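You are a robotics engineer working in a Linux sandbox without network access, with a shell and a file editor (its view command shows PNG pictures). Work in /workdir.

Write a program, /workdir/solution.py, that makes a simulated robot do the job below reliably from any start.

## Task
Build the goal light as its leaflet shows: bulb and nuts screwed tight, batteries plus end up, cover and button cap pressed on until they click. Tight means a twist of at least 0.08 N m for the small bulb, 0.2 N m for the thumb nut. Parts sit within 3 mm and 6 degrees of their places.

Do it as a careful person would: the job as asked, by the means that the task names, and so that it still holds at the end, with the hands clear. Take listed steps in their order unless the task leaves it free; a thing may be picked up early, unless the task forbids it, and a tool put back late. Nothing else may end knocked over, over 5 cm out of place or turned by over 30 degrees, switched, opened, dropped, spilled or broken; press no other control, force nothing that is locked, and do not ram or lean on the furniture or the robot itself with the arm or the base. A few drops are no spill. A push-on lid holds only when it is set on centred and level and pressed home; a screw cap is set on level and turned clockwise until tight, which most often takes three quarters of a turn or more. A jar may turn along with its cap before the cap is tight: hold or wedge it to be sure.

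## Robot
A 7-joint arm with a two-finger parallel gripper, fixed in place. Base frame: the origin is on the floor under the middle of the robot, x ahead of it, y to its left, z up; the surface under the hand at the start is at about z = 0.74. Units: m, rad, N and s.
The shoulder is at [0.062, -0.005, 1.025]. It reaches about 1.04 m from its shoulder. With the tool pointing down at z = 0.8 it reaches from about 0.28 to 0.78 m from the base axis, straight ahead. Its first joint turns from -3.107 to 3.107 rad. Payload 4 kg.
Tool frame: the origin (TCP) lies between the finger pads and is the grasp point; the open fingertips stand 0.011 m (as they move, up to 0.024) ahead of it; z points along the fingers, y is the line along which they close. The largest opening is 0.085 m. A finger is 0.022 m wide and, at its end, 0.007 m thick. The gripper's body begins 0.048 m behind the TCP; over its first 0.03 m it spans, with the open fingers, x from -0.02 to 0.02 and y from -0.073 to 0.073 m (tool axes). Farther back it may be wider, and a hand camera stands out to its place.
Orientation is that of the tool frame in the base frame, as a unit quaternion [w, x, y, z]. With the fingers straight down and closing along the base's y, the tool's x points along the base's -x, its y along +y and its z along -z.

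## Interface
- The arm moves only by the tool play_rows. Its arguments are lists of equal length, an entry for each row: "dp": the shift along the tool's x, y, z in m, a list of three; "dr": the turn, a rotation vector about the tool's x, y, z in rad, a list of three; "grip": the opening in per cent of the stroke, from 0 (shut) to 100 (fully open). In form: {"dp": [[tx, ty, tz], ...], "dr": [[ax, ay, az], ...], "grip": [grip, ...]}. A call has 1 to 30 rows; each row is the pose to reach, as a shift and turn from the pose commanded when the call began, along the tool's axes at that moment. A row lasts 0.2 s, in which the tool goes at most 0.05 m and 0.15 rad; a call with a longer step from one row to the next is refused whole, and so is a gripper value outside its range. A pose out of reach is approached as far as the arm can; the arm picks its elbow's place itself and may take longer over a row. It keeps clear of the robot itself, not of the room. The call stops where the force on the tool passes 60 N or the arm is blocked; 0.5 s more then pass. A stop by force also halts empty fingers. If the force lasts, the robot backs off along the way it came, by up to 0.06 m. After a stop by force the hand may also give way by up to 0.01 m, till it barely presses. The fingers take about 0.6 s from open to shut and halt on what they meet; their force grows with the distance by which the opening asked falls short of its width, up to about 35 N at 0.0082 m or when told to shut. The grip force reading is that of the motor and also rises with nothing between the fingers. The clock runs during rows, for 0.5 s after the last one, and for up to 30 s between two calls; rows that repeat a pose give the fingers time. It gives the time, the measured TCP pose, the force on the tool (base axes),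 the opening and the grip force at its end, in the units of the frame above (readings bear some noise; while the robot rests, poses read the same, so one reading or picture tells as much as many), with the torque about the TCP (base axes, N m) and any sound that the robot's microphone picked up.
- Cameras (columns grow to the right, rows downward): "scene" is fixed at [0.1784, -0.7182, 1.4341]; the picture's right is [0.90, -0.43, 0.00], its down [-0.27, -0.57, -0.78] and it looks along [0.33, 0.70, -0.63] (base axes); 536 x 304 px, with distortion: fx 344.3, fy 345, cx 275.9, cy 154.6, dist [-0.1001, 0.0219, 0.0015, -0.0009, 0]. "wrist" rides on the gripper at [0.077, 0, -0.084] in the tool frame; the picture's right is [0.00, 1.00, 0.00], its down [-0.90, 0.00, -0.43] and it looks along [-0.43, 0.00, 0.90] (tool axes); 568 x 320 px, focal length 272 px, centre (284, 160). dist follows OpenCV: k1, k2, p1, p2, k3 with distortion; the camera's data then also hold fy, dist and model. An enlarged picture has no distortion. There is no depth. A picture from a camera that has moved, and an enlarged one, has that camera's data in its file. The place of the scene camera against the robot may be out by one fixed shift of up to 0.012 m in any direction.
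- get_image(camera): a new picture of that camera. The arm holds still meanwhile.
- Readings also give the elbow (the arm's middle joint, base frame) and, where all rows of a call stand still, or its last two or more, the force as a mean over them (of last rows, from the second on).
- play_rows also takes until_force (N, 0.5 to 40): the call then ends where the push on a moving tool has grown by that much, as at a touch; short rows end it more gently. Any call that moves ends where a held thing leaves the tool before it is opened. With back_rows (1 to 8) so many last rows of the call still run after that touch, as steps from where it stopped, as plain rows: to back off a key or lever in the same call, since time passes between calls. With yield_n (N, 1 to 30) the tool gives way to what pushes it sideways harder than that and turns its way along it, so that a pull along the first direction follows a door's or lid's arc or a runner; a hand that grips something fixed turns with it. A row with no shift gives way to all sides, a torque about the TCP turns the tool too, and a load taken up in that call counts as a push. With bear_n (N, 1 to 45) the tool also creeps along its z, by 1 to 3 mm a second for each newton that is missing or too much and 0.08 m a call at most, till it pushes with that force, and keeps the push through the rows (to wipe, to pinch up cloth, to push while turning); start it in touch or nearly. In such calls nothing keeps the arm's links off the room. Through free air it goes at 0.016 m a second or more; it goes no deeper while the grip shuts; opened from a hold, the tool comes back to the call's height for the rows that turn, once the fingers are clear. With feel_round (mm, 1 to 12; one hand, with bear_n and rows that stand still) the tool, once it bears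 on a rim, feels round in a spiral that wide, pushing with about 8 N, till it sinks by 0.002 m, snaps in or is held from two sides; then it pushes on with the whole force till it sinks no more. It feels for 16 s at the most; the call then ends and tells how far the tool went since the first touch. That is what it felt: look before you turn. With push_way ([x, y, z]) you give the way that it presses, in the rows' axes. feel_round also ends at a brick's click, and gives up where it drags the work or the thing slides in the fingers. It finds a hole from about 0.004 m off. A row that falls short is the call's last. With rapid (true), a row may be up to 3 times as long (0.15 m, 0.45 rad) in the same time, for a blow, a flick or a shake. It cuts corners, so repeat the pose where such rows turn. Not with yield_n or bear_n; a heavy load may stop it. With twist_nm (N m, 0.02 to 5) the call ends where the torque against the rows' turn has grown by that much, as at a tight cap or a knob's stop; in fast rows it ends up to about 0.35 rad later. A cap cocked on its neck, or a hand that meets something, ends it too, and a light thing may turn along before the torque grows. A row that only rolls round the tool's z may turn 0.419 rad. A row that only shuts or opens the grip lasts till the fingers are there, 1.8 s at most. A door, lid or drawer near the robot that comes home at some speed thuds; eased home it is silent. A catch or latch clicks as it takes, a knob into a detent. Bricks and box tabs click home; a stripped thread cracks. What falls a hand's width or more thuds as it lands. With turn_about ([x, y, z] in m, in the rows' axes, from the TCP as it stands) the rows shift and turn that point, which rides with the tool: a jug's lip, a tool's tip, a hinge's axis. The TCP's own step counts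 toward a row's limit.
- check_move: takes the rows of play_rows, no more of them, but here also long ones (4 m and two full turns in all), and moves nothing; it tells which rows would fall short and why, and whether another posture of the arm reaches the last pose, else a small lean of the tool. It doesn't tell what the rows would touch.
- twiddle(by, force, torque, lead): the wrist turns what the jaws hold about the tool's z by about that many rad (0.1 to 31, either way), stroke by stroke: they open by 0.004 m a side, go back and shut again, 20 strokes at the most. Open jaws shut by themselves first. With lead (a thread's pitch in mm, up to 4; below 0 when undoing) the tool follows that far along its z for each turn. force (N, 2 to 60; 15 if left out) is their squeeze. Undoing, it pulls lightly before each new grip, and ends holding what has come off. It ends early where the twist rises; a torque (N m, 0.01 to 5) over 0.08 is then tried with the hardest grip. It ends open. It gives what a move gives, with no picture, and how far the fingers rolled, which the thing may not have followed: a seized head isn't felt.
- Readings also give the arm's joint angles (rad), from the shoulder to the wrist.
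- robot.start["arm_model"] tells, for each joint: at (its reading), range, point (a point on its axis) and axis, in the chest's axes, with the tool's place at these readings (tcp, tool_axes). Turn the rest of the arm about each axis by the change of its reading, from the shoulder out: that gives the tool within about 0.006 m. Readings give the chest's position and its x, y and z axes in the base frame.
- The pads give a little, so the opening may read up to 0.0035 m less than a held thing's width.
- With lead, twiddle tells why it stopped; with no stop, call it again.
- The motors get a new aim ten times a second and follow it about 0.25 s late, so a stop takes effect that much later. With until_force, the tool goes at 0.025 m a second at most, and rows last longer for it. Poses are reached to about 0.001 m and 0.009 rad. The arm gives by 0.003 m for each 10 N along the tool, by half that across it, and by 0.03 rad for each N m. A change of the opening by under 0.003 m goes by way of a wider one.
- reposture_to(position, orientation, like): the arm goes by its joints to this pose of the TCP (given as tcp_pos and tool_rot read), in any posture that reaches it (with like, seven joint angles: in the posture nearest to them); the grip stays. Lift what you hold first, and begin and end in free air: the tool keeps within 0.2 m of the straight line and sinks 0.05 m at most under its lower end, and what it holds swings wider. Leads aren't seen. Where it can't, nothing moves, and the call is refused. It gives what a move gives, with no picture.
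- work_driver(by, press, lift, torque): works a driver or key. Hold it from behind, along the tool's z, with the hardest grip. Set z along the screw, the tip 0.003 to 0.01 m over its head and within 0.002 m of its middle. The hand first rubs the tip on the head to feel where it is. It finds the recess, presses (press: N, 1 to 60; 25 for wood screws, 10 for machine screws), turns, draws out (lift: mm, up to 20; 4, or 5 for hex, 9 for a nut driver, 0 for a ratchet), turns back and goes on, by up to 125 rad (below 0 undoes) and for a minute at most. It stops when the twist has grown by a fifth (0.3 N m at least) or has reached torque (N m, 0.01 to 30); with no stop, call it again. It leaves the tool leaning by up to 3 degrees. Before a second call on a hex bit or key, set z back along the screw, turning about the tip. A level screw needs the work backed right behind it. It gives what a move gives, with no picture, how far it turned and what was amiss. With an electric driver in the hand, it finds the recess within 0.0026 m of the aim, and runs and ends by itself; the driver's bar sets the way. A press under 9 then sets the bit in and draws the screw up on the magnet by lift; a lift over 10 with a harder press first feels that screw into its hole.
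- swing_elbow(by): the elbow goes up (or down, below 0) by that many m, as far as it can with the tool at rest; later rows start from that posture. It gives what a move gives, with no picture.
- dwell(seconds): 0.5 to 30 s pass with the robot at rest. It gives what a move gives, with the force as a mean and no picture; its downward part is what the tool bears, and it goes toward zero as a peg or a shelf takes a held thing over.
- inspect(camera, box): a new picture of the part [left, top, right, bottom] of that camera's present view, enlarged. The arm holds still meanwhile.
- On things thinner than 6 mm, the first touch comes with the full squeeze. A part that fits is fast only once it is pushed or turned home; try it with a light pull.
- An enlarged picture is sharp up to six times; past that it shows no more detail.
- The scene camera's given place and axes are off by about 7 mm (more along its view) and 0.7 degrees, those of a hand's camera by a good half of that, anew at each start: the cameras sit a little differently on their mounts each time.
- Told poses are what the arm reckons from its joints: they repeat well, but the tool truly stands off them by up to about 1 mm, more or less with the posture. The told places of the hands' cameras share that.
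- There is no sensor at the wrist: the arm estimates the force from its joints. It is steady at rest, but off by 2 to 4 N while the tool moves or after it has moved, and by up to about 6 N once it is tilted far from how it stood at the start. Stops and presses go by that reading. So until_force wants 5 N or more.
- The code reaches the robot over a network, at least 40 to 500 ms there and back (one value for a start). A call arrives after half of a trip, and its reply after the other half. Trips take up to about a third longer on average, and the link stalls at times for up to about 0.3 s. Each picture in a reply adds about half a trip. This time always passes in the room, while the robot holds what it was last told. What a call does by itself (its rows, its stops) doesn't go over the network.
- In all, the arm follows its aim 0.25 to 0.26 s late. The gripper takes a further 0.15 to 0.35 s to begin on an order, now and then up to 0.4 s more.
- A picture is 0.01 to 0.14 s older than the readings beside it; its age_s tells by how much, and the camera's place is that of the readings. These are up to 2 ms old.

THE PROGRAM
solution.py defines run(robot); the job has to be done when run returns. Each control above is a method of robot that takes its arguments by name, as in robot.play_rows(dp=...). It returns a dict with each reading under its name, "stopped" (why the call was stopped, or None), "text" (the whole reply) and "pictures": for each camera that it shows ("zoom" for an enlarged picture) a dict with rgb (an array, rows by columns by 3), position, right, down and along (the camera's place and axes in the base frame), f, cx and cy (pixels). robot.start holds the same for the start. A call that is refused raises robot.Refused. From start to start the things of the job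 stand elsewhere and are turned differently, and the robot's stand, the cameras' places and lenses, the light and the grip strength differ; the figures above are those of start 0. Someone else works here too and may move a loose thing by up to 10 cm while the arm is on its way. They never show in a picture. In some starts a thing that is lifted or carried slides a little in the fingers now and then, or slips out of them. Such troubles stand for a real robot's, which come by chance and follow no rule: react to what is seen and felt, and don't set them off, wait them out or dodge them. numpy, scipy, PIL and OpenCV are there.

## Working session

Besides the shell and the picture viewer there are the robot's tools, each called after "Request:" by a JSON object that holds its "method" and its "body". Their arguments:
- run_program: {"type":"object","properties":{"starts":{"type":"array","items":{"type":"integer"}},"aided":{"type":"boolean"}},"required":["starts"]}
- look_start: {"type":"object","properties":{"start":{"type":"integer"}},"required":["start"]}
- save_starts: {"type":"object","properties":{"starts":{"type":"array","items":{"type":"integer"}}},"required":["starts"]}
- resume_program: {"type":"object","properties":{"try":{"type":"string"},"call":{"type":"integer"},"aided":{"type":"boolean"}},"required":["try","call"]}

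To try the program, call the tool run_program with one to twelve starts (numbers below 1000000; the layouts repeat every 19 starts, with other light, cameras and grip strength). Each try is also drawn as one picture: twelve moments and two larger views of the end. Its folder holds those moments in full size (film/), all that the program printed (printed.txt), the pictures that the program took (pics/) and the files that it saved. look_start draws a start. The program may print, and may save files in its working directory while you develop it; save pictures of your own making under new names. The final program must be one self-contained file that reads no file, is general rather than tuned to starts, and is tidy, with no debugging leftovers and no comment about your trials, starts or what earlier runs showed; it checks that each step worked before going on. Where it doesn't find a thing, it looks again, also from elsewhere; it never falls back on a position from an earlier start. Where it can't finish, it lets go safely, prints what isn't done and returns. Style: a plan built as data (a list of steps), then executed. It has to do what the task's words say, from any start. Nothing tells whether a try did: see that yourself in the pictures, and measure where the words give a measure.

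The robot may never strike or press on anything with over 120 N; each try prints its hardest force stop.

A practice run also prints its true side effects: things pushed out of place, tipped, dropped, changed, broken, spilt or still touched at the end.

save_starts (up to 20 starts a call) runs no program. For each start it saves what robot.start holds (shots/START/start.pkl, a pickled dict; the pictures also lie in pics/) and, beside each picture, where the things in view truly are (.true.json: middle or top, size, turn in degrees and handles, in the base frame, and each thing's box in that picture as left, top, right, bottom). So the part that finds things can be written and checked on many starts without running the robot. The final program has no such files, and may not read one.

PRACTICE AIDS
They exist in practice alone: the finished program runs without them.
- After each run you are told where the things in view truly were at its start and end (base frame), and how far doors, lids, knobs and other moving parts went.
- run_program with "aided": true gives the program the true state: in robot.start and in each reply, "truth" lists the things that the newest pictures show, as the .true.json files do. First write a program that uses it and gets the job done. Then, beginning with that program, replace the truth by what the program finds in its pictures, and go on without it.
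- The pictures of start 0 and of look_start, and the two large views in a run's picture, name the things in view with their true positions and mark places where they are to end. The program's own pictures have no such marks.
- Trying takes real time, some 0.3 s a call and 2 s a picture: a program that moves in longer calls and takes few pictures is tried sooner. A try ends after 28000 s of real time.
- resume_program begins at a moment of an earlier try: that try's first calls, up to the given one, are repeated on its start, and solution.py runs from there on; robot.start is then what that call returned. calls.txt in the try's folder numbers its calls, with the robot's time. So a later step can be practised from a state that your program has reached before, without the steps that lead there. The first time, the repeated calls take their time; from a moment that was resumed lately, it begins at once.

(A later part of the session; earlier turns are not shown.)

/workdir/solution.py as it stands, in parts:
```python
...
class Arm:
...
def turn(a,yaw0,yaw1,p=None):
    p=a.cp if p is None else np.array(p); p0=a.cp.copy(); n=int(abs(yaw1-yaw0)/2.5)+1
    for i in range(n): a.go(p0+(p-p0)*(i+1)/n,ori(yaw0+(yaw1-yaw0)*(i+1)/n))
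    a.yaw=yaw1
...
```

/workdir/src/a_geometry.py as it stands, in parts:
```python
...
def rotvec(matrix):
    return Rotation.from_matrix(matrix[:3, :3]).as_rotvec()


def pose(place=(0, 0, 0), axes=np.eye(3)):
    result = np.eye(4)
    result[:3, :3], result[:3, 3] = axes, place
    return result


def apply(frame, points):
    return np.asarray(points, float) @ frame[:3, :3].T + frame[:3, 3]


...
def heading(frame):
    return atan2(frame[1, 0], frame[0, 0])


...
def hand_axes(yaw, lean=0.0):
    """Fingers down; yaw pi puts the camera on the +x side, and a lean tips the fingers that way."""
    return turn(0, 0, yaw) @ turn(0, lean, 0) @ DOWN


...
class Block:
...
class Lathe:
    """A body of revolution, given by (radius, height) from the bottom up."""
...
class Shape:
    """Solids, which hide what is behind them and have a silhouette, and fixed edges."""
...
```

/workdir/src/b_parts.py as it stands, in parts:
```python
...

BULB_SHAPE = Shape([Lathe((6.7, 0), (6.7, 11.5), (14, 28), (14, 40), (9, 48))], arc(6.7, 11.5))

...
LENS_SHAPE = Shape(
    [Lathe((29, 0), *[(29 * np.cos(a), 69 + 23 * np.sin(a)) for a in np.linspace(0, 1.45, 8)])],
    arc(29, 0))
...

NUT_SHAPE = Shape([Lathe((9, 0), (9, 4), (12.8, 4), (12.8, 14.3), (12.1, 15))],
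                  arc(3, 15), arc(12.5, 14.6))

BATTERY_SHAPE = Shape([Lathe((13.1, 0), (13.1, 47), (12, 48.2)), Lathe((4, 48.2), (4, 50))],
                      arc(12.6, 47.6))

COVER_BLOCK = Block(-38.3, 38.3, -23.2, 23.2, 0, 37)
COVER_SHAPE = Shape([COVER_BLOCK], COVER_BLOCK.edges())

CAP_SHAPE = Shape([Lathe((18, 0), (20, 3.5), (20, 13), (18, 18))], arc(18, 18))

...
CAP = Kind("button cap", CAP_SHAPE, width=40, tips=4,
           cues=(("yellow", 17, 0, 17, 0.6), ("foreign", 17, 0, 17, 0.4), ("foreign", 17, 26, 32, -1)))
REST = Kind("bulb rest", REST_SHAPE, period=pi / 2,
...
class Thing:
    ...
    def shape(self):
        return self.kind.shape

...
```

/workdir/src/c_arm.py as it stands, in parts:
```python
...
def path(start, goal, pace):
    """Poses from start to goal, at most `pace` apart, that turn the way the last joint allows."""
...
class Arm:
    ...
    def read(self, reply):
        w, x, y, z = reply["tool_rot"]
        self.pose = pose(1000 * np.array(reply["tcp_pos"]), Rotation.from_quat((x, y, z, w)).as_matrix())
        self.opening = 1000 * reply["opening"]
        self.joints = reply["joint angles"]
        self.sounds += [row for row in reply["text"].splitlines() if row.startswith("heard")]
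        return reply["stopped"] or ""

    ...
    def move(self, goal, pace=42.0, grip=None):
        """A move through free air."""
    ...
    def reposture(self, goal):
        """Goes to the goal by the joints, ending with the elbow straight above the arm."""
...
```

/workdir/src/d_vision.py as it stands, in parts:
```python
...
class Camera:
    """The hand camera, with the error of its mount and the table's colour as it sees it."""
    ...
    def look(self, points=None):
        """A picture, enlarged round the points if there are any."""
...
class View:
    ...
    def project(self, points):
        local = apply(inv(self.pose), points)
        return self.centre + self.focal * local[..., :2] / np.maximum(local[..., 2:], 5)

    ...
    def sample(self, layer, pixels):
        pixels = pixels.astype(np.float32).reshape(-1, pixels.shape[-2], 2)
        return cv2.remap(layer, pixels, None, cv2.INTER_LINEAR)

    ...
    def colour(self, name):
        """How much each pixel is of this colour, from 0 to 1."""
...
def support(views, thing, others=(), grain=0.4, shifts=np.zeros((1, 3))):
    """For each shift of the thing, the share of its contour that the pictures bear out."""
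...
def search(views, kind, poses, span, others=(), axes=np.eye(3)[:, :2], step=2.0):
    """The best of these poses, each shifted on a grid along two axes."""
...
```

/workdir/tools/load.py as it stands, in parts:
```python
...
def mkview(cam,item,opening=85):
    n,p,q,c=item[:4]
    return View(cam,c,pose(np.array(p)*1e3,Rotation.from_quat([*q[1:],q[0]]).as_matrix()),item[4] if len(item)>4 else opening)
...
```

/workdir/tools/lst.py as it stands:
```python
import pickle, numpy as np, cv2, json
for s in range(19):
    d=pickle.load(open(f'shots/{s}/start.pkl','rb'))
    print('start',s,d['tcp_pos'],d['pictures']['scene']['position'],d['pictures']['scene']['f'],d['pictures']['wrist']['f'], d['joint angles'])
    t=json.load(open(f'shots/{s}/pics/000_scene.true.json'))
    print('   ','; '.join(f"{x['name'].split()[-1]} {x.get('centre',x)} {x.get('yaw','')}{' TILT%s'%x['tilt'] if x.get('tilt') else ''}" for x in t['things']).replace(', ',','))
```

```bash
cd /workdir; python3 tools/lst.py | head -80; cat tools/exlib.py | head -120; ls runs/009_start6 runs/010_start0 | head -40
```

```text
start 0 [0.4297, 0.291, 1.0237] [ 0.1784 -0.7182  1.4341] 344.3 271.8 [0.48, 0.424, -0.283, 1.408, 0.119, 1.325, 2.374]
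    reflector [0.457,0.15,0.768] 130.0; lens [0.65,0.234,0.786] 146.0; guard [0.408,0.259,0.798] -2.0; battery [0.394,-0.018,0.765] -57.0; battery [0.419,-0.07,0.765] 151.0; bulb [0.696,0.01,0.764] -66.0; nut [0.546,-0.294,0.747] 96.0; nut [0.458,0.014,0.747] -93.0; cover [0.634,-0.392,0.758] 118.0; cap [0.418,-0.319,0.749] 132.0; rest [0.535,0.185,0.749] -90.0; base [0.57,-0.013,0.769] -90.0
start 1 [0.4274, 0.1699, 1.0126] [ 0.0495 -0.9139  1.6023] 387.9 271.8 [-0.096, 0.347, -0.719, 1.642, 0.239, 1.243, 2.471]
    reflector [0.626,0.309,0.768] -49.0; lens [0.384,0.409,0.786] 41.0; guard [0.611,0.523,0.798] -11.0; battery [0.475,0.057,0.765] 100.0; battery [0.412,0.029,0.765] -38.0; bulb [0.718,0.317,0.764] 178.0; nut [0.48,-0.08,0.747] 173.0; nut [0.672,0.111,0.747] 137.0; cover [0.604,-0.297,0.758] 125.0; cap [0.633,-0.156,0.749] 48.0; base [0.57,0.087,0.769] -90.0; rest [0.535,0.285,0.749] -90.0
start 2 [0.4511, 0.0893, 1.0974] [0.2241 1.1437 1.6708] 387.9 271.8 [-0.503, 0.372, -1.061, 1.429, 0.323, 1.525, 2.599]
    reflector [0.745,0.486,0.768] 60.0; lens [0.4,0.178,0.786] 142.0; guard [0.486,0.464,0.798] -113.0; battery [0.633,-0.161,0.765] 98.0; battery [0.753,0.087,0.765] 121.0; bulb [0.756,0.36,0.764] 163.0; nut [0.401,-0.095,0.747] -29.0; nut [0.474,0.013,0.747] -18.0; cover [0.648,-0.24,0.758] 94.0; cap [0.743,-0.102,0.749] 94.0; base [0.62,0.087,0.769] -90.0; rest [0.585,0.285,0.749] -90.0
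start 3 [0.3346, 0.3154, 1.0088] [ 0.0118 -0.5169  1.3562] 330.7 271.8 [0.834, 0.297, -0.021, 1.627, 0.007, 1.216, 2.285]
    reflector [0.774,0.383,0.768] 7.0; lens [0.39,0.203,0.786] -73.0; guard [0.593,0.49,0.798] 80.0; battery [0.473,-0.176,0.765] -103.0; battery [0.478,-0.053,0.765] 92.0; bulb [0.684,0.194,0.764] 2.0; nut [0.626,-0.132,0.747] 7.0; nut [0.536,-0.038,0.747] -155.0; cover [0.63,-0.297,0.758] -38.0; cap [0.375,-0.192,0.749] 148.0; rest [0.535,0.335,0.749] -90.0; base [0.57,0.137,0.769] -90.0
start 4 [0.4734, -0.2081, 1.0389] [-0.0322  0.5627  1.4123] 387.9 271.8 [-0.024, 0.421, 0.682, 1.428, -0.265, 1.386, -2.429]
    reflector [0.416,0.077,0.768] 73.0; lens [0.672,0.313,0.786] -31.0; guard [0.49,0.324,0.798] 147.0; battery [0.663,-0.195,0.765] -152.0; battery [0.697,-0.144,0.765] -164.0; bulb [0.382,-0.085,0.764] -159.0; nut [0.539,-0.192,0.747] -152.0; nut [0.748,-0.289,0.747] 173.0; cover [0.602,-0.328,0.758] 146.0; cap [0.452,-0.253,0.749] -15.0; base [0.57,-0.013,0.769] -90.0; spring [0.55,-0.535,0.855] ; puck [0.535,-0.46,0.745] -90.0; body [0.544,-0.535,0.786] -90.0
start 5 [0.4508, 0.0898, 1.0953] [-0.0685  0.9661  2.1818] 387.9 271.8 [-0.555, 0.424, -1.192, 1.433, 0.393, 1.545, 2.527]
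    reflector [0.441,0.394,0.768] 180.0; lens [0.864,0.328,0.786] 158.0; guard [0.617,0.391,0.798] 98.0; battery [0.672,-0.199,0.765] 6.0; battery [0.779,-0.292,0.765] 89.0; bulb [0.493,0.211,0.764] -76.0; nut [0.723,0.036,0.747] -13.0; nut [0.494,-0.126,0.747] 156.0; cover [0.578,-0.335,0.758] 96.0; cap [0.612,-0.192,0.749] 60.0; base [0.62,0.037,0.769] -90.0; rest [0.585,0.235,0.749] -90.0
start 6 [0.4592, -0.0257, 1.0256] [ 0.2573 -0.7463  1.4702] 356.9 271.8 [2.169, -0.862, 1.368, 1.672, 0.843, 1.656, 2.334]
    reflector [0.662,0.235,0.768] 36.0; lens [0.848,0.307,0.786] 91.0; guard [0.444,0.227,0.798] -88.0; battery [0.722,-0.094,0.765] -130.0; battery [0.662,-0.236,0.765] -113.0; bulb [0.843,0.14,0.764] 165.0; nut [0.589,-0.298,0.747] -19.0; nut [0.759,-0.372,0.747] 146.0; cover [0.672,-0.354,0.758] -71.0; cap [0.385,-0.273,0.749] 55.0; base [0.62,-0.013,0.769] -90.0; rest [0.585,0.185,0.749] -90.0
start 7 [0.4249, 0.1661, 1.0245] [ 0.3445 -0.5489  1.9587] 362.1 271.8 [-0.192, 0.358, -0.848, 1.623, 0.278, 1.286, 2.438]
    reflector [0.731,0.081,0.768] 80.0; lens [0.752,0.342,0.786] -27.0; guard [0.536,0.552,0.798] 91.0; battery [0.647,-0.148,0.765] -2.0; battery [0.487,0.056,0.765] 94.0; bulb [0.744,0.167,0.764] 163.0; nut [0.375,-0.001,0.747] 155.0; nut [0.656,-0.234,0.747] 149.0; cover [0.365,-0.142,0.758] 137.0; cap [0.729,-0.065,0.749] -97.0; rest [0.585,0.285,0.749] -90.0; base [0.62,0.087,0.769] -90.0
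start 8 [0.5416, -0.0472, 1.0207] [0.1465 0.7827 1.4975] 386.1 271.8 [0.339, 0.492, 0.712, 1.393, -0.319, 1.374, -2.765]
    reflector [0.405,0.265,0.768] -3.0; lens [0.701,0.297,0.786] -105.0; guard [0.558,0.486,0.798] -105.0; battery [0.622,-0.356,0.765] -138.0; battery [0.45,0.056,0.765] 126.0; bulb [0.474,0.185,0.764] 113.0; nut [0.68,0.073,0.747] -4.0; nut [0.475,-0.035,0.747] 23.0; cover [0.556,-0.163,0.758] 150.0; cap [0.55,-0.285,0.749] 71.0; base [0.57,0.087,0.769] -90.0; leaflet [0.858,0.027,0.873] -95.0; puck [0.535,-0.36,0.745] -90.0; spring [0.55,-0.435,0.855] ; rest [0.535,0.285,0.749] -90.0
start 9 [0.4806, -0.2535, 1.0071] [0.1338 0.6993 1.3609] 387.9 271.8 [-0.161, 0.504, 0.627, 1.396, -0.295, 1.335, -2.346]
    reflector [0.397,0.161,0.768] -159.0; lens [0.786,0.27,0.786] -137.0; guard [0.54,0.301,0.798] 1.0; battery [0.4,0.001,0.765] -62.0; battery [0.618,-0.264,0.765] 2.0; bulb [0.671,0.007,0.764] -91.0; nut [0.57,-0.257,0.747] 58.0; nut [0.496,-0.222,0.747] 154.0; cover [0.783,-0.364,0.758] 67.0; cap [0.444,-0.353,0.749] -59.0; spring [0.55,-0.535,0.855] ; puck [0.535,-0.46,0.745] -90.0; base [0.57,-0.013,0.769] -90.0; body [0.544,-0.535,0.786] -90.0
start 10 [0.5196, -0.1592, 1.0024] [-0.045   0.877   1.7646] 387.9 271.8 [0.094, 0.51, 0.698, 1.426, -0.328, 1.325, -2.52]
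    reflector [0.458,0.221,0.768] 154.0; lens [0.695,0.373,0.786] -67.0; guard [0.494,0.438,0.798] 14.0; battery [0.437,0.084,0.765] -4.0; battery [0.681,-0.07,0.765] -95.0; bulb [0.582,0.547,0.764] -56.0; nut [0.684,0.101,0.747] 174.0; nut [0.453,-0.049,0.747] 0.0; cover [0.553,-0.19,0.758] -43.0; cap [0.397,-0.2,0.749] 87.0; spring [0.55,-0.385,0.855] ; puck [0.535,-0.31,0.745] -90.0; body [0.544,-0.385,0.786] -90.0; base [0.57,0.137,0.769] -90.0; plinth [0.555,-0.5,0.752] -90.0
start 11 [0.3636, -0.2821, 1.0261] [-0.1623  0.9109  1.788 ] 387.9 271.8 [-0.644, 0.274, 0.141, 1.604, -0.04, 1.267, -2.347]
    reflector [0.562,0.29,0.768] 69.0; lens [0.621,0.45,0.786] 152.0; guard [0.433,0.444,0.798] -84.0; battery [0.682,-0.186,0.765] 163.0; battery [0.707,-0.256,0.765] -78.0; bulb [0.628,0.057,0.764] 169.0; nut [0.35,-0.291,0.747] 64.0; nut [0.632,-0.098,0.747] -155.0; cover [0.539,-0.183,0.758] 175.0; cap [0.365,-0.056,0.749] 135.0; body [0.494,-0.435,0.786] -90.0; puck [0.485,-0.36,0.745] -90.0; plinth [0.505,-0.55,0.752] -90.0
start 12 [0.499, -0.2126, 1.0042] [0.1735 0.9398 1.9513] 387.9 271.8 [-0.061, 0.501, 0.635, 1.414, -0.298, 1.325, -2.435]
    reflector [0.403,0.26,0.768] 91.0; lens [0.7,0.206,0.786] -177.0; guard [0.593,0.587,0.798] -32.0; battery [0.432,-0.221,0.765] -11.0; battery [0.546,-0.134,0.765] 40.0; bulb [0.536,0.464,0.764] 155.0; nut [0.473,0.188,0.747] 28.0; nut [0.334,-0.064,0.747] -74.0; cover [0.618,-0.103,0.758] 82.0; cap [0.429,0.072,0.749] -160.0; spring [0.55,-0.385,0.855] ; puck [0.535,-0.31,0.745] -90.0; body [0.544,-0.385,0.786] -90.0; plinth [0.555,-0.5,0.752] -90.0; base [0.57,0.137,0.769] -90.0
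start 13 [0.2778, 0.3666, 1.0399] [ 0.403  -0.7038  1.4378] 302.5 271.8 [1.03, 0.293, -0.003, 1.529, 0.002, 1.319, 2.108]
    reflector [0.345,0.228,0.768] 10.0; lens [0.758,0.533,0.786] -158.0; guard [0.481,0.536,0.798] 157.0; battery [0.73,-0.111,0.765] 13.0; battery [0.724,0.101,0.765] -42.0; bulb [0.75,0.295,0.764] -18.0; nut [0.504,0.125,0.747] -129.0; nut [0.523,-0.004,0.747] -175.0; cover [0.66,-0.283,0.758] -114.0; cap [0.578,-0.161,0.749] 44.0; rest [0.585,0.335,0.749] -90.0
start 14 [0.4912, -0.232, 1.0615] [-0.0125  0.8168  1.8713] 387.9 271.8 [-0.134, 0.468, 0.607, 1.265, -0.26, 1.487, -2.429]
    reflector [0.498,0.191,0.768] 139.0; lens [0.777,0.363,0.786] 90.0; guard [0.747,0.489,0.798] -3.0; battery [0.714,-0.161,0.765] 64.0; battery [0.536,-0.163,0.765] 162.0; bulb [0.732,0.152,0.764] 12.0; nut [0.697,-0.297,0.747] 149.0; nut [0.448,0.097,0.747] 121.0; cover [0.401,-0.199,0.758] 159.0; cap [0.724,-0.033,0.749] 146.0; spring [0.6,-0.485,0.855] ; puck [0.585,-0.41,0.745] -90.0; body [0.594,-0.485,0.786] -90.0; base [0.62,0.037,0.769] -90.0
start 15 [0.4604, -0.0242, 1.0654] [0.2722 0.833  1.7874] 387.9 271.8 [2.15, -0.733, 1.433, 1.571, 0.73, 1.662, 2.457]
    reflector [0.737,0.191,0.768] -1.0; lens [0.402,0.207,0.786] 110.0; guard [0.675,0.328,0.798] 28.0; battery [0.703,-0.283,0.765] 169.0; battery [0.734,-0.115,0.765] 135.0; bulb [0.729,-0.011,0.764] -124.0; nut [0.705,-0.231,0.747] -155.0; nut [0.61,-0.318,0.747] -110.0; cover [0.524,-0.221,0.758] 126.0; cap [0.758,-0.362,0.749] -138.0; base [0.62,-0.013,0.769] -90.0; rest [0.585,0.185,0.749] -90.0
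start 16 [0.5246, 0.0713, 1.0128] [-0.1854 -0.7719  2.2318] 387.9 271.8 [-0.401, 0.579, -0.944, 1.421, 0.469, 1.379, 2.588]
    reflector [0.407,-0.058,0.768] 179.0; lens [0.657,0.205,0.786] -130.0; guard [0.445,0.35,0.798] 4.0; battery [0.799,-0.231,0.765] -62.0; battery [0.515,-0.252,0.765] 113.0; bulb [0.459,0.024,0.764] -33.0; nut [0.717,-0.341,0.747] 163.0; nut [0.684,-0.138,0.747] -30.0; cover [0.711,-0.213,0.758] 95.0; cap [0.434,-0.358,0.749] -110.0; base [0.57,-0.013,0.769] -90.0; rest [0.535,0.185,0.749] -90.0; leaflet [0.859,0.069,0.873] -97.0
start 17 [0.4768, -0.2613, 1.0621] [0.1215 0.5266 1.6794] 362.7 271.8 [-0.208, 0.469, 0.599, 1.257, -0.258, 1.489, -2.367]
    reflector [0.497,0.158,0.768] -146.0; lens [0.418,0.314,0.786] 152.0; guard [0.673,0.557,0.798] 156.0; battery [0.769,0.07,0.765] -15.0; battery [0.666,-0.163,0.765] 153.0; bulb [0.565,0.212,0.764] 119.0; nut [0.73,-0.215,0.747] -32.0; nut [0.778,0.015,0.747] -106.0; cover [0.775,-0.068,0.758] 98.0; cap [0.626,-0.064,0.749] -126.0; spring [0.65,-0.385,0.855] ; body [0.644,-0.385,0.786] -90.0; puck [0.635,-0.31,0.745] -90.0; plinth [0.655,-0.5,0.752] -90.0
start 18 [0.4452, 0.1156, 1.0517] [0.3409 0.6763 1.6238] 318.7 271.8 [-0.466, 0.428, -1.115, 1.55, 0.387, 1.407, 2.464]
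    reflector [0.618,0.34,0.768] -145.0; lens [0.402,0.216,0.786] -17.0; guard [0.447,0.465,0.798] 21.0; battery [0.673,0.099,0.765] 75.0; battery [0.573,-0.034,0.765] 12.0; bulb [0.709,0.422,0.764] -136.0; nut [0.692,-0.042,0.747] 123.0; nut [0.404,0.069,0.747] 79.0; cover [0.756,-0.142,0.758] 22.0; cap [0.368,-0.009,0.749] -124.0; base [0.57,0.137,0.769] -90.0; rest [0.535,0.335,0.749] -90.0
import numpy as np, cv2, pickle
from scipy.spatial.transform import Rotation as Rot
VERB=False; DOWN=np.diag([-1.,1,-1]); PI=np.pi
def rz(a): return Rot.from_rotvec([0,0,a]).as_matrix()
def ry(a): return Rot.from_rotvec([0,a,0]).as_matrix()
def rx(a): return Rot.from_rotvec([a,0,0]).as_matrix()
def q2R(q): return Rot.from_quat([q[1],q[2],q[3],q[0]]).as_matrix()
def R2q(R): q=Rot.from_matrix(R).as_quat(); return [q[3],q[0],q[1],q[2]]
def ori(yaw,pitch=0): return rz(yaw)@ry(-pitch)@DOWN
CAMP=np.array([0.077,0,-0.084]); CAMR=np.array([[0,1,0],[-0.9022,0,-0.4313],[-0.4313,0,0.9022]])
class Arm:
    def __init__(s,robot):
        s.r=robot; s.g=100; s.take(robot.start); s.log=[]; s.sync()
    def take(s,o):
        s.last=o; s.p=np.array(o['tcp_pos']); s.R=q2R(o['tool_rot']); s.q=np.array(o['joint angles'])
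        return o
    def sync(s): s.cp=s.p.copy(); s.cR=s.R.copy()
    def home(s,p,yaw=PI):
        az=np.arctan2(p[1],p[0])
        o=s.take(s.r.reposture_to(position=list(p),orientation=R2q(ori(yaw)),like=[az,0.4,0,1.4,0,1.3,yaw-az-PI])); s.cp=np.array(p,float); s.cR=ori(yaw); return o
    def go(s,p,R=None,g=None,step=0.045,rstep=0.14,**kw):
        p=np.array(p,float); R=s.cR if R is None else R; g=s.g if g is None else g
        dp=s.cR.T@(p-s.cp); dr=Rot.from_matrix(s.cR.T@R).as_rotvec()
        n=max(1,int(np.ceil(max(np.linalg.norm(dp)/step,np.linalg.norm(dr)/rstep))))
        assert n<=30
        o=s.take(s.r.play_rows(dp=[(dp*(i+1)/n).tolist() for i in range(n)],dr=[(dr*(i+1)/n).tolist() for i in range(n)],grip=[g]*n,**kw))
        s.g=g; s.cp=p; s.cR=R
        extra=[l for l in o['text'].split('\n') if l.split(':')[0] not in ('t','tcp_pos','tool_rot','force','moment','opening','grip_force','joint angles','elbow','chest position','chest axes',"joints allow a turn about the tool's z of","mean force")]
        if extra: print(extra)
        if VERB: print("go",p.round(4),'err mm',((s.p-p)*1e3).round(1),'mrad',(Rot.from_matrix(s.R@R.T).as_rotvec()*1e3).round(0),'F',o['force'],'M',o['moment'],'t',o['t'],'op',o['opening'],o['grip_force'],o['stopped'] or '')
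        if o['stopped'] or np.linalg.norm(s.p-p)>0.005 and not kw.get('keep'): s.sync(); print('SYNC')
        return o
    def cam(s):
        return dict(position=s.p+s.R@CAMP,right=s.R@CAMR[0],down=s.R@CAMR[1],along=s.R@CAMR[2],f=271.8,cx=284,cy=160)
    def shot(s,name,P=None,half=None):
        if P is None: c=s.r.get_image(camera='wrist')['pictures']['wrist']
        else:
            u,v,z=proj(s.cam(),P); h=min(160,max(half*271.8/z,320/12)); w=h*568/320
            u=np.clip(u,w,568-w); v=np.clip(v,h,320-h)
            c=s.r.inspect(camera='wrist',box=[int(u-w),int(v-h),int(u+w),int(v+h)])['pictures']['zoom']
        s.log.append((name,s.last['tcp_pos'],s.last['tool_rot'],c)); return c
    def aim(s,P,R,dist,ray=(-0.30,0,0.954)):
        return np.array(P)-R@np.array(ray)*dist-R@CAMP
def proj(c,P):
    d=np.array(P)-c['position']; z=d@c['along']
    return c['cx']+c['f']*(d@c['right'])/z, c['cy']+c['f']*(d@c['down'])/z, z

def show(o):
    print('   ',' | '.join(l for l in o['text'].split('\n') if l.split(':')[0] not in ('elbow','chest position','chest axes',"joints allow a turn about the tool's z of")))
def tru(o,name):
    print('    truth',[t for t in o.get('truth',[]) if name in t['name']])
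runs/009_start6:
calls.txt
close.pkl
film
film.png
pics
printed.txt
solution.py
truth.pkl

runs/010_start0:
calls.txt
close.pkl
film
film.png
pics
printed.txt
solution.py
```

View /workdir/start0/pics/000_scene.png

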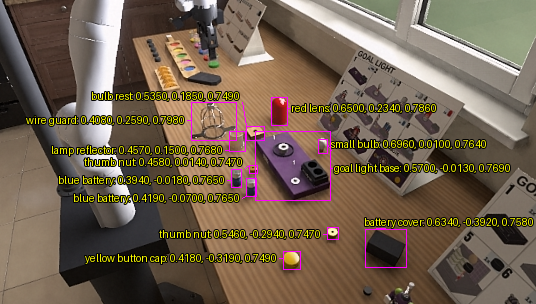

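```bash
cd /workdir; python3 - <<'E'
s=open('src/b_parts.py').read()
s=s.replace("BULB_SHAPE = Shape([Lathe((6.7, 0), (6.7, 11.5), (14, 28), (14, 40), (9, 48))], arc(6.7, 11.5))",
"BULB_SHAPE = Shape([Lathe((6.7, 0), (6.7, 10.5), (14, 27.7), (14, 39.8), (9, 47.7))], arc(9, 47.7))")
s=s.replace("69 + 23 * np.sin(a)","69 + 23.4 * np.sin(a)")
s=s.replace("""NUT_SHAPE = Shape([Lathe((9, 0), (9, 4), (12.8, 4), (12.8, 14.3), (12.1, 15))],
                  arc(3, 15), arc(12.5, 14.6))""","""NUT_SHAPE = Shape([Lathe((9, 0), (9, 4.2), (12.65, 4.2), (12.65, 14.6), (12.25, 15))],
                  arc(3.2, 15), arc(12.45, 14.8))""")
s=s.replace("""BATTERY_SHAPE = Shape([Lathe((13.1, 0), (13.1, 47), (12, 48.2)), Lathe((4, 48.2), (4, 50))],
                      arc(12.6, 47.6))""","""BATTERY_SHAPE = Shape([Lathe((13.1, 1), (13.1, 47), (12.7, 48)), Lathe((3.4, 48), (3.4, 50))],
                      arc(12.9, 47.5), arc(13.1, 34.1))""")
s=s.replace("Block(-38.3, 38.3, -23.2, 23.2, 0, 37)","Block(-38.45, 38.45, -23.25, 23.25, 0, 37)")
s=s.replace("CAP_SHAPE = Shape([Lathe((18, 0), (20, 3.5), (20, 13), (18, 18))], arc(18, 18))","CAP_SHAPE = Shape([Lathe((20, 1), (20, 10.1), (18, 15.7))], arc(18, 15.7), arc(20, 10.1))")
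s=s.replace('("yellow", 17, 0, 17, 0.6), ("foreign", 17, 0, 17, 0.4), ("foreign", 17, 26, 32, -1)','("yellow", 15, 0, 17, 0.6), ("foreign", 15, 0, 17, 0.4), ("foreign", 15, 26, 32, -1)')
open('src/b_parts.py','w').write(s)
E
cat runs/009_start6/solution.py | tail -40; python3 - <<'E'
import pickle
for s in (6,13,17):
    L=pickle.load(open(f'/workdir/runs/009_start{s}/close.pkl','rb'))
    print(s,[(i[0],[round(x,3) for x in i[1]]) for i in L])
T=pickle.load(open('/workdir/runs/009_start6/truth.pkl','rb'));print(type(T),len(T),T[0] if isinstance(T,list) else list(T.items())[:2])
E
```

```text
        return o
    def cam(s):
        return dict(position=s.p+s.R@CAMP,right=s.R@CAMR[0],down=s.R@CAMR[1],along=s.R@CAMR[2],f=271.8,cx=284,cy=160)
    def shot(s,name,P=None,half=None):
        if P is None: c=s.r.get_image(camera='wrist')['pictures']['wrist']
        else:
            u,v,z=proj(s.cam(),P); h=min(160,max(half*271.8/z,320/12)); w=h*568/320
            u=np.clip(u,w,568-w); v=np.clip(v,h,320-h)
            c=s.r.inspect(camera='wrist',box=[int(u-w),int(v-h),int(u+w),int(v+h)])['pictures']['zoom']
        s.log.append((name,s.last['tcp_pos'],s.last['tool_rot'],c)); return c
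    def aim(s,P,R,dist,ray=(-0.30,0,0.954)):
        return np.array(P)-R@np.array(ray)*dist-R@CAMP
def proj(c,P):
    d=np.array(P)-c['position']; z=d@c['along']
    return c['cx']+c['f']*(d@c['right'])/z, c['cy']+c['f']*(d@c['down'])/z, z

def show(o):
    print('   ',' | '.join(l for l in o['text'].split('\n') if l.split(':')[0] not in ('elbow','chest position','chest axes',"joints allow a turn about the tool's z of")))
def tru(o,name):
    print('    truth',[t for t in o.get('truth',[]) if name in t['name']])
def run(robot):
    a=Arm(robot)
    a.home([0.5,0.07,1.08]); a.shot('first')
    T={}
    def note(o):
        for t in o.get('truth',[]): T[(t['name'],tuple(t.get('centre',())))]=t
    note(robot.start)
    R=ori(PI,-0.44)
    for x,y in ((0.40,-0.2),(0.62,-0.2),(0.62,0.09),(0.62,0.38),(0.40,0.38),(0.40,0.09)):
        note(a.go(np.array([x,y,1.15])-R@CAMP,R)); a.shot('survey')
    b=[t for t in T.values() if t['name']=='goal light base'][0]['centre']
    S=np.array([b[0],b[1]+0.0475,0.784])
    for yaw,h in ((PI/2,0.19),(PI/2,0.05),(PI,0.05),(1.5*PI,0.05),(1.5*PI,0.19),(PI,0.19)):
        if h>0.1:
            P=S+[0,-0.06,0]; a.go(P+[0,0,h],ori(yaw)); a.go(a.cp); a.shot('cal',P,0.075 if yaw==PI else 0.11)
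        else:
            a.go(S+[0,0,h],ori(yaw)); a.go(a.cp); a.shot('cal',S,0.05)
    c=robot.start['pictures']['scene']; u,v,z=proj(c,a.p+[0,0,0.07]); h=0.13*c['f']/z
    robot.inspect(camera='scene',box=[int(u-h*1.7),max(0,int(v-h)),int(u+h*1.7),int(v+h)])
    pickle.dump(a.log,open('close.pkl','wb')); pickle.dump(list(T.values()),open('truth.pkl','wb'))
6 [('first', [0.5, 0.07, 1.08]), ('survey', [0.366, -0.2, 1.041]), ('survey', [0.586, -0.201, 1.042]), ('survey', [0.586, 0.089, 1.041]), ('survey', [0.587, 0.38, 1.04]), ('survey', [0.367, 0.38, 1.041]), ('survey', [0.366, 0.09, 1.041]), ('cal', [0.62, -0.025, 0.975]), ('cal', [0.62, 0.034, 0.834]), ('cal', [0.62, 0.034, 0.835]), ('cal', [0.62, 0.034, 0.835]), ('cal', [0.62, -0.026, 0.975]), ('cal', [0.62, -0.026, 0.975])]
13 [('first', [0.5, 0.07, 1.08]), ('survey', [0.366, -0.2, 1.041]), ('survey', [0.586, -0.2, 1.041]), ('survey', [0.586, 0.09, 1.042]), ('survey', [0.587, 0.38, 1.042]), ('survey', [0.367, 0.38, 1.041]), ('survey', [0.366, 0.09, 1.041]), ('cal', [0.62, 0.125, 0.974]), ('cal', [0.62, 0.185, 0.835]), ('cal', [0.62, 0.184, 0.834]), ('cal', [0.62, 0.184, 0.834]), ('cal', [0.62, 0.124, 0.974]), ('cal', [0.62, 0.125, 0.974])]
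17 [('first', [0.5, 0.07, 1.08]), ('survey', [0.366, -0.2, 1.041]), ('survey', [0.586, -0.2, 1.04]), ('survey', [0.586, 0.09, 1.042]), ('survey', [0.586, 0.38, 1.041]), ('survey', [0.366, 0.38, 1.042]), ('survey', [0.365, 0.089, 1.041]), ('cal', [0.67, 0.125, 0.974]), ('cal', [0.669, 0.184, 0.834]), ('cal', [0.67, 0.184, 0.834]), ('cal', [0.67, 0.184, 0.834]), ('cal', [0.67, 0.125, 0.974]), ('cal', [0.67, 0.125, 0.974])]
<class 'list'> 18 {'name': 'lamp reflector', 'centre': [0.662, 0.235, 0.768], 'size': [0.047, 0.047, 0.056], 'yaw': 36.0, 'tilt': 0, 'foot_top_z': [0.74, 0.796]}
```

```bash
cd /workdir; ls -la runs/009_start6/pics | head -20; cat runs/009_start6/calls.txt | cut -c1-150 | head -30; cat runs/009_start6/pics/$(ls runs/009_start6/pics | grep json | tail -3 | head -1); df -h /workdir | tail -1; du -sh runs
```

```text
total 3516
drwxr-xr-x 2 agent agent   4096 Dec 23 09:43 .
drwxr-xr-x 4 agent agent   4096 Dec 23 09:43 ..
-rw-r--r-- 1 agent agent    276 Jan  1  1970 000_scene.json
-rw-r--r-- 1 agent agent 278408 Jan  1  1970 000_scene.png
-rw-r--r-- 1 agent agent    198 Jan  1  1970 000_wrist.json
-rw-r--r-- 1 agent agent 226176 Jan  1  1970 000_wrist.png
-rw-r--r-- 1 agent agent    198 Jan  1  1970 003_wrist.json
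-rw-r--r-- 1 agent agent 208514 Jan  1  1970 003_wrist.png
-rw-r--r-- 1 agent agent    194 Jan  1  1970 005_wrist.json
-rw-r--r-- 1 agent agent 206916 Jan  1  1970 005_wrist.png
-rw-r--r-- 1 agent agent    194 Jan  1  1970 007_wrist.json
-rw-r--r-- 1 agent agent 223743 Jan  1  1970 007_wrist.png
-rw-r--r-- 1 agent agent    193 Jan  1  1970 010_wrist.json
-rw-r--r-- 1 agent agent 223569 Jan  1  1970 010_wrist.png
-rw-r--r-- 1 agent agent    193 Jan  1  1970 012_wrist.json
-rw-r--r-- 1 agent agent 218859 Jan  1  1970 012_wrist.png
-rw-r--r-- 1 agent agent    193 Jan  1  1970 015_wrist.json
-rw-r--r-- 1 agent agent 215273 Jan  1  1970 015_wrist.png
-rw-r--r-- 1 agent agent    192 Jan  1  1970 017_wrist.json
1 7.9 s reposture_to
2 8.0 s get_image
3 10.2 s play_rows
4 10.2 s get_image
5 12.7 s play_rows
6 12.8 s get_image
7 15.6 s play_rows
8 15.7 s get_image
9 17.7 s play_rows
10 17.8 s get_image
11 20.7 s play_rows
12 20.8 s get_image
13 23.0 s play_rows
14 23.1 s get_image
15 27.4 s play_rows
16 28.3 s play_rows
17 28.4 s inspect
18 30.6 s play_rows
19 31.4 s play_rows
20 31.5 s inspect
21 34.7 s play_rows
22 35.5 s play_rows
23 35.6 s inspect
24 38.7 s play_rows
25 39.5 s play_rows
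26 39.6 s inspect
27 41.0 s play_rows
28 41.8 s play_rows
29 42.0 s inspect
30 45.0 s play_rows
{"position": [0.6217, 0.0503, 1.0595], "right": [1.0, -0.0025, -0.0004], "down": [-0.0021, -0.9015, 0.4326], "along": [-0.0014, -0.4326, -0.9015], "f": 408.3, "cx": 284.0, "cy": 232.9, "age_s": 0.039}/dev/vda        252G  1.8G   80G   3% /
239M	runs
```

```bash
cd /workdir; mkdir -p dev; cat > tools/devtail.py <<'E'


# ---- development harness
import pickle as _pickle, traceback as _tb, time as _time
def _pack(o):
    o = dict(o)
    if o.get("pictures"):
        o["pictures"] = {k: {**v, "rgb": cv2.imencode(".png", np.ascontiguousarray(v["rgb"]))[1].tobytes()} for k, v in o["pictures"].items()}
    return o
class _Recorder:
    def __init__(s, robot):
        s._r, s.Refused, s.start = robot, robot.Refused, robot.start
        s.log, s.t = [("start", {}, _pack(robot.start))], robot.start.get("t", 0)
    def __getattr__(s, name):
        f = getattr(s._r, name)
        def call(**kw):
            try: o = f(**kw)
            except s.Refused as e:
                s.log.append((name, kw, str(e))); raise
            s.log.append((name, kw, _pack(o))); s.t = o.get("t", s.t)
            return o
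        return call
_REC = None
def note(*a):
    print(f"[{len(_REC.log)-1} {_REC.t:.0f}s]", *[np.round(x, 2).tolist() if isinstance(x, (np.ndarray, float, np.floating)) else x for x in a])
_run = run
def run(robot):
    global _REC
    _REC = _Recorder(robot)
    try: _run(_REC)
    except Exception: print(_tb.format_exc())
    finally: _pickle.dump(_REC.log, open("log.pkl", "wb"))
    print("cpu", round(_time.process_time()), "sim", round(_REC.t), "calls", len(_REC.log))
E
cat > src/e_bench.py <<'E'
# ---------------------------------------------------------------- the table

CELL = 3.0
GRID = np.stack(np.meshgrid(np.arange(270, 1020, CELL), np.arange(-660, 840, CELL), indexing="ij"), -1)
STATIONS = ((430, 0.15), (430, -0.55), (700, -0.38), (700, 0.10), (700, 0.58), (430, 0.85))


def overhead(distance, bearing):
    """The hand pose from which the camera looks straight down on this spot."""
    axes = hand_axes(pi + bearing, 0.44)
    eye = (distance * np.cos(bearing), distance * np.sin(bearing), TABLE + 430)
    return pose(eye - axes @ CAMERA[:3, 3], axes)


def layers(views, colour, height):
    """For each view, the colour of the grid's cells at this height and whether it shows them."""
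    points = np.dstack([GRID, np.full(GRID.shape[:2], TABLE + height)])
    pixels = [view.project(points) for view in views]
    return (np.array([view.sample(view.colour(colour), p) for view, p in zip(views, pixels)]),
            np.array([view.sample(view.clear, p) > 0.99 for view, p in zip(views, pixels)]))


def chart(views, colour, height):
    shares, shown = layers(views, colour, height)
    return ((shares * shown).sum(0) / np.maximum(shown.sum(0), 1)).astype(np.float32)


def find_base(views, others=()):
    """The base, from the largest purple patch and then from its edges; None if it is not seen."""
    purple = cv2.morphologyEx((chart(views, "purple", PLATE) > 0.4).astype(np.uint8),
                              cv2.MORPH_OPEN, np.ones((3, 3)))
    patches = cv2.findContours(purple, cv2.RETR_EXTERNAL, cv2.CHAIN_APPROX_NONE)[0]
    if not patches:
        return None
    columns, rows = max(patches, key=cv2.contourArea)[:, 0].T
    corners = cv2.boxPoints(cv2.minAreaRect(GRID[rows, columns].astype(np.float32)))
    x, y = min(corners[1] - corners[0], corners[2] - corners[1], key=norm)
    middle = BASE_SHAPE.middle * (1, 1, 0)
    poses = [pose((*corners.mean(0), TABLE), turn(0, 0, atan2(y, x) + half + off)) @ pose(-middle)
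             for half in (0, pi) for off in (-0.06, -0.03, 0, 0.03, 0.06)]
    base = search(views, BASE, poses, 24, others, step=3)
    return base if fit(views, base, (5, 5, 0, 0, 0, 0.03), others, reach=4) > 0.3 else None
E
cat > dev/survey.py <<'E'

def run(robot):
    arm = Arm(robot); camera = Camera(arm)
    arm.reposture(overhead(*STATIONS[0])); arm.move(arm.aim, grip=STROKE)
    views = []
    for s in STATIONS:
        arm.move(overhead(*s)); views.append(camera.look())
    chroma = views[0].chroma()[0]
    camera.wood = np.median(chroma[20:200].reshape(-1, 2), 0)
    base = find_base(views[:1]); note("wood", camera.wood, "base", None if base is None else (base.pose[:3, 3].round(1), round(heading(base.pose), 3), support(views[:1], base).round(2)))
    base = base or find_base(views)
    arm.move(pose(apply(base.pose, (0, -60, 234)), hand_axes(pi)))
    cal = []
    for yaw, high in ((.5, 1), (.5, 0), (1, 0), (1.5, 0), (1.5, 1), (1, 1)):
        arm.move(base.pose @ pose((0, -60 * high, 94 + 140 * high), hand_axes(yaw * pi)))
        cal.append(camera.look(base.corners if high else apply(base.pose, arc(55, PLATE)[:, :3])))
    for reach in (6, 4, 2.5):
        s = fit(cal, base, (10, 10, 0, 0, 0, .05), reach=reach, mount=(3, 3, 3, .01, .01, .01))
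    note("cal", s, base.pose[:3, 3], heading(base.pose) * 1e3, camera.mount[:3, 3], rotvec(camera.mount) * 1e3)
E
cat > tools/build.py <<'E'
import glob,sys,re
src=''.join(open(f).read().rstrip('\n')+'\n\n\n' for f in sorted(glob.glob('/workdir/src/[a-z]_*.py')))
if 'final' in sys.argv:
    src=''.join(l for l in src.splitlines(True) if not l.rstrip().endswith('#D')).rstrip('\n')+'\n'
else:
    for f in sys.argv[1:]: src+=open(f).read()
    src+=open('/workdir/tools/devtail.py').read()
open('/workdir/solution.py','w').write(src); compile(src,'s','exec'); print(len(src.splitlines()),'lines')
E
python3 tools/build.py dev/survey.py
cat >> tools/load.py <<'E'
def unpack(o):
    if isinstance(o,dict) and o.get('pictures'):
        o=dict(o); o['pictures']={k:{**v,'rgb':cv2.imdecode(np.frombuffer(v['rgb'],np.uint8),cv2.IMREAD_UNCHANGED)} for k,v in o['pictures'].items()}
    return o
def readlog(run): return pickle.load(open(glob.glob(f'/workdir/runs/{run}*/log.pkl')[0],'rb'))
def logviews(log,cam):
    "call index -> View"
    out={}
    for i,(name,kw,o) in enumerate(log):
        if isinstance(o,str): continue
        if 'tcp_pos' in o:
            w,x,y,z=o['tool_rot']; tool=pose(1e3*np.array(o['tcp_pos']),Rotation.from_quat((x,y,z,w)).as_matrix()); op=1e3*o['opening']
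        if name in('get_image','inspect') and kw['camera']=='wrist':
            out[i]=View(cam,list(unpack(o)['pictures'].values())[0],tool,op)
    return out
def note(*a): print(*[np.round(x,2).tolist() if isinstance(x,(np.ndarray,float,np.floating)) else x for x in a])
E
python3 - <<'E'
import sys; sys.path.insert(0,'/workdir/tools')
from load import *
import time
for s in (6,13,17):
    L=pickle.load(open(f'/workdir/runs/009_start{s}/close.pkl','rb'))
    cam=Camera(None); V=[mkview(cam,i) for i in L if i[0]=='survey']
    cam.wood=np.median(V[5].chroma()[0][20:200].reshape(-1,2),0)
    t=time.time(); b=find_base(V[5:]); print(cam.wood,b and (b.pose[:3,3],heading(b.pose),support(V[5:],b)),time.time()-t)
    b=find_base(V); print(b and (b.pose[:3,3],heading(b.pose),support(V,b)))
E
```

```text
730 lines
[0.23 0.27] (array([613.59,  35.71, 740.  ]), 0.04212820379033911, array([0.41])) 0.21677684783935547
(array([623.91,  37.52, 740.  ]), -0.003984822609452583, array([0.61]))
[0.27 0.3 ] (array([607.13, 184.43, 740.  ]), 0.06627469067944167, array([0.42])) 0.16867733001708984
(array([619.58, 184.64, 740.  ]), 0.002484460287479312, array([0.7]))
[0.27 0.32] None 0.1448817253112793
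(array([670.13, 182.18, 740.  ]), 7.830236472598296e-05, array([0.81]))
```

```bash
cd /workdir; python3 - <<'E'
s=open('dev/survey.py').read()
s=s.replace("base = find_base(views[:1]);","base = find_base(views);").replace("support(views[:1], base)","support(views, base)").replace("    base = base or find_base(views)\n","")
open('dev/survey.py','w').write(s)
E
python3 tools/build.py dev/survey.py
```

```text
729 lines
```

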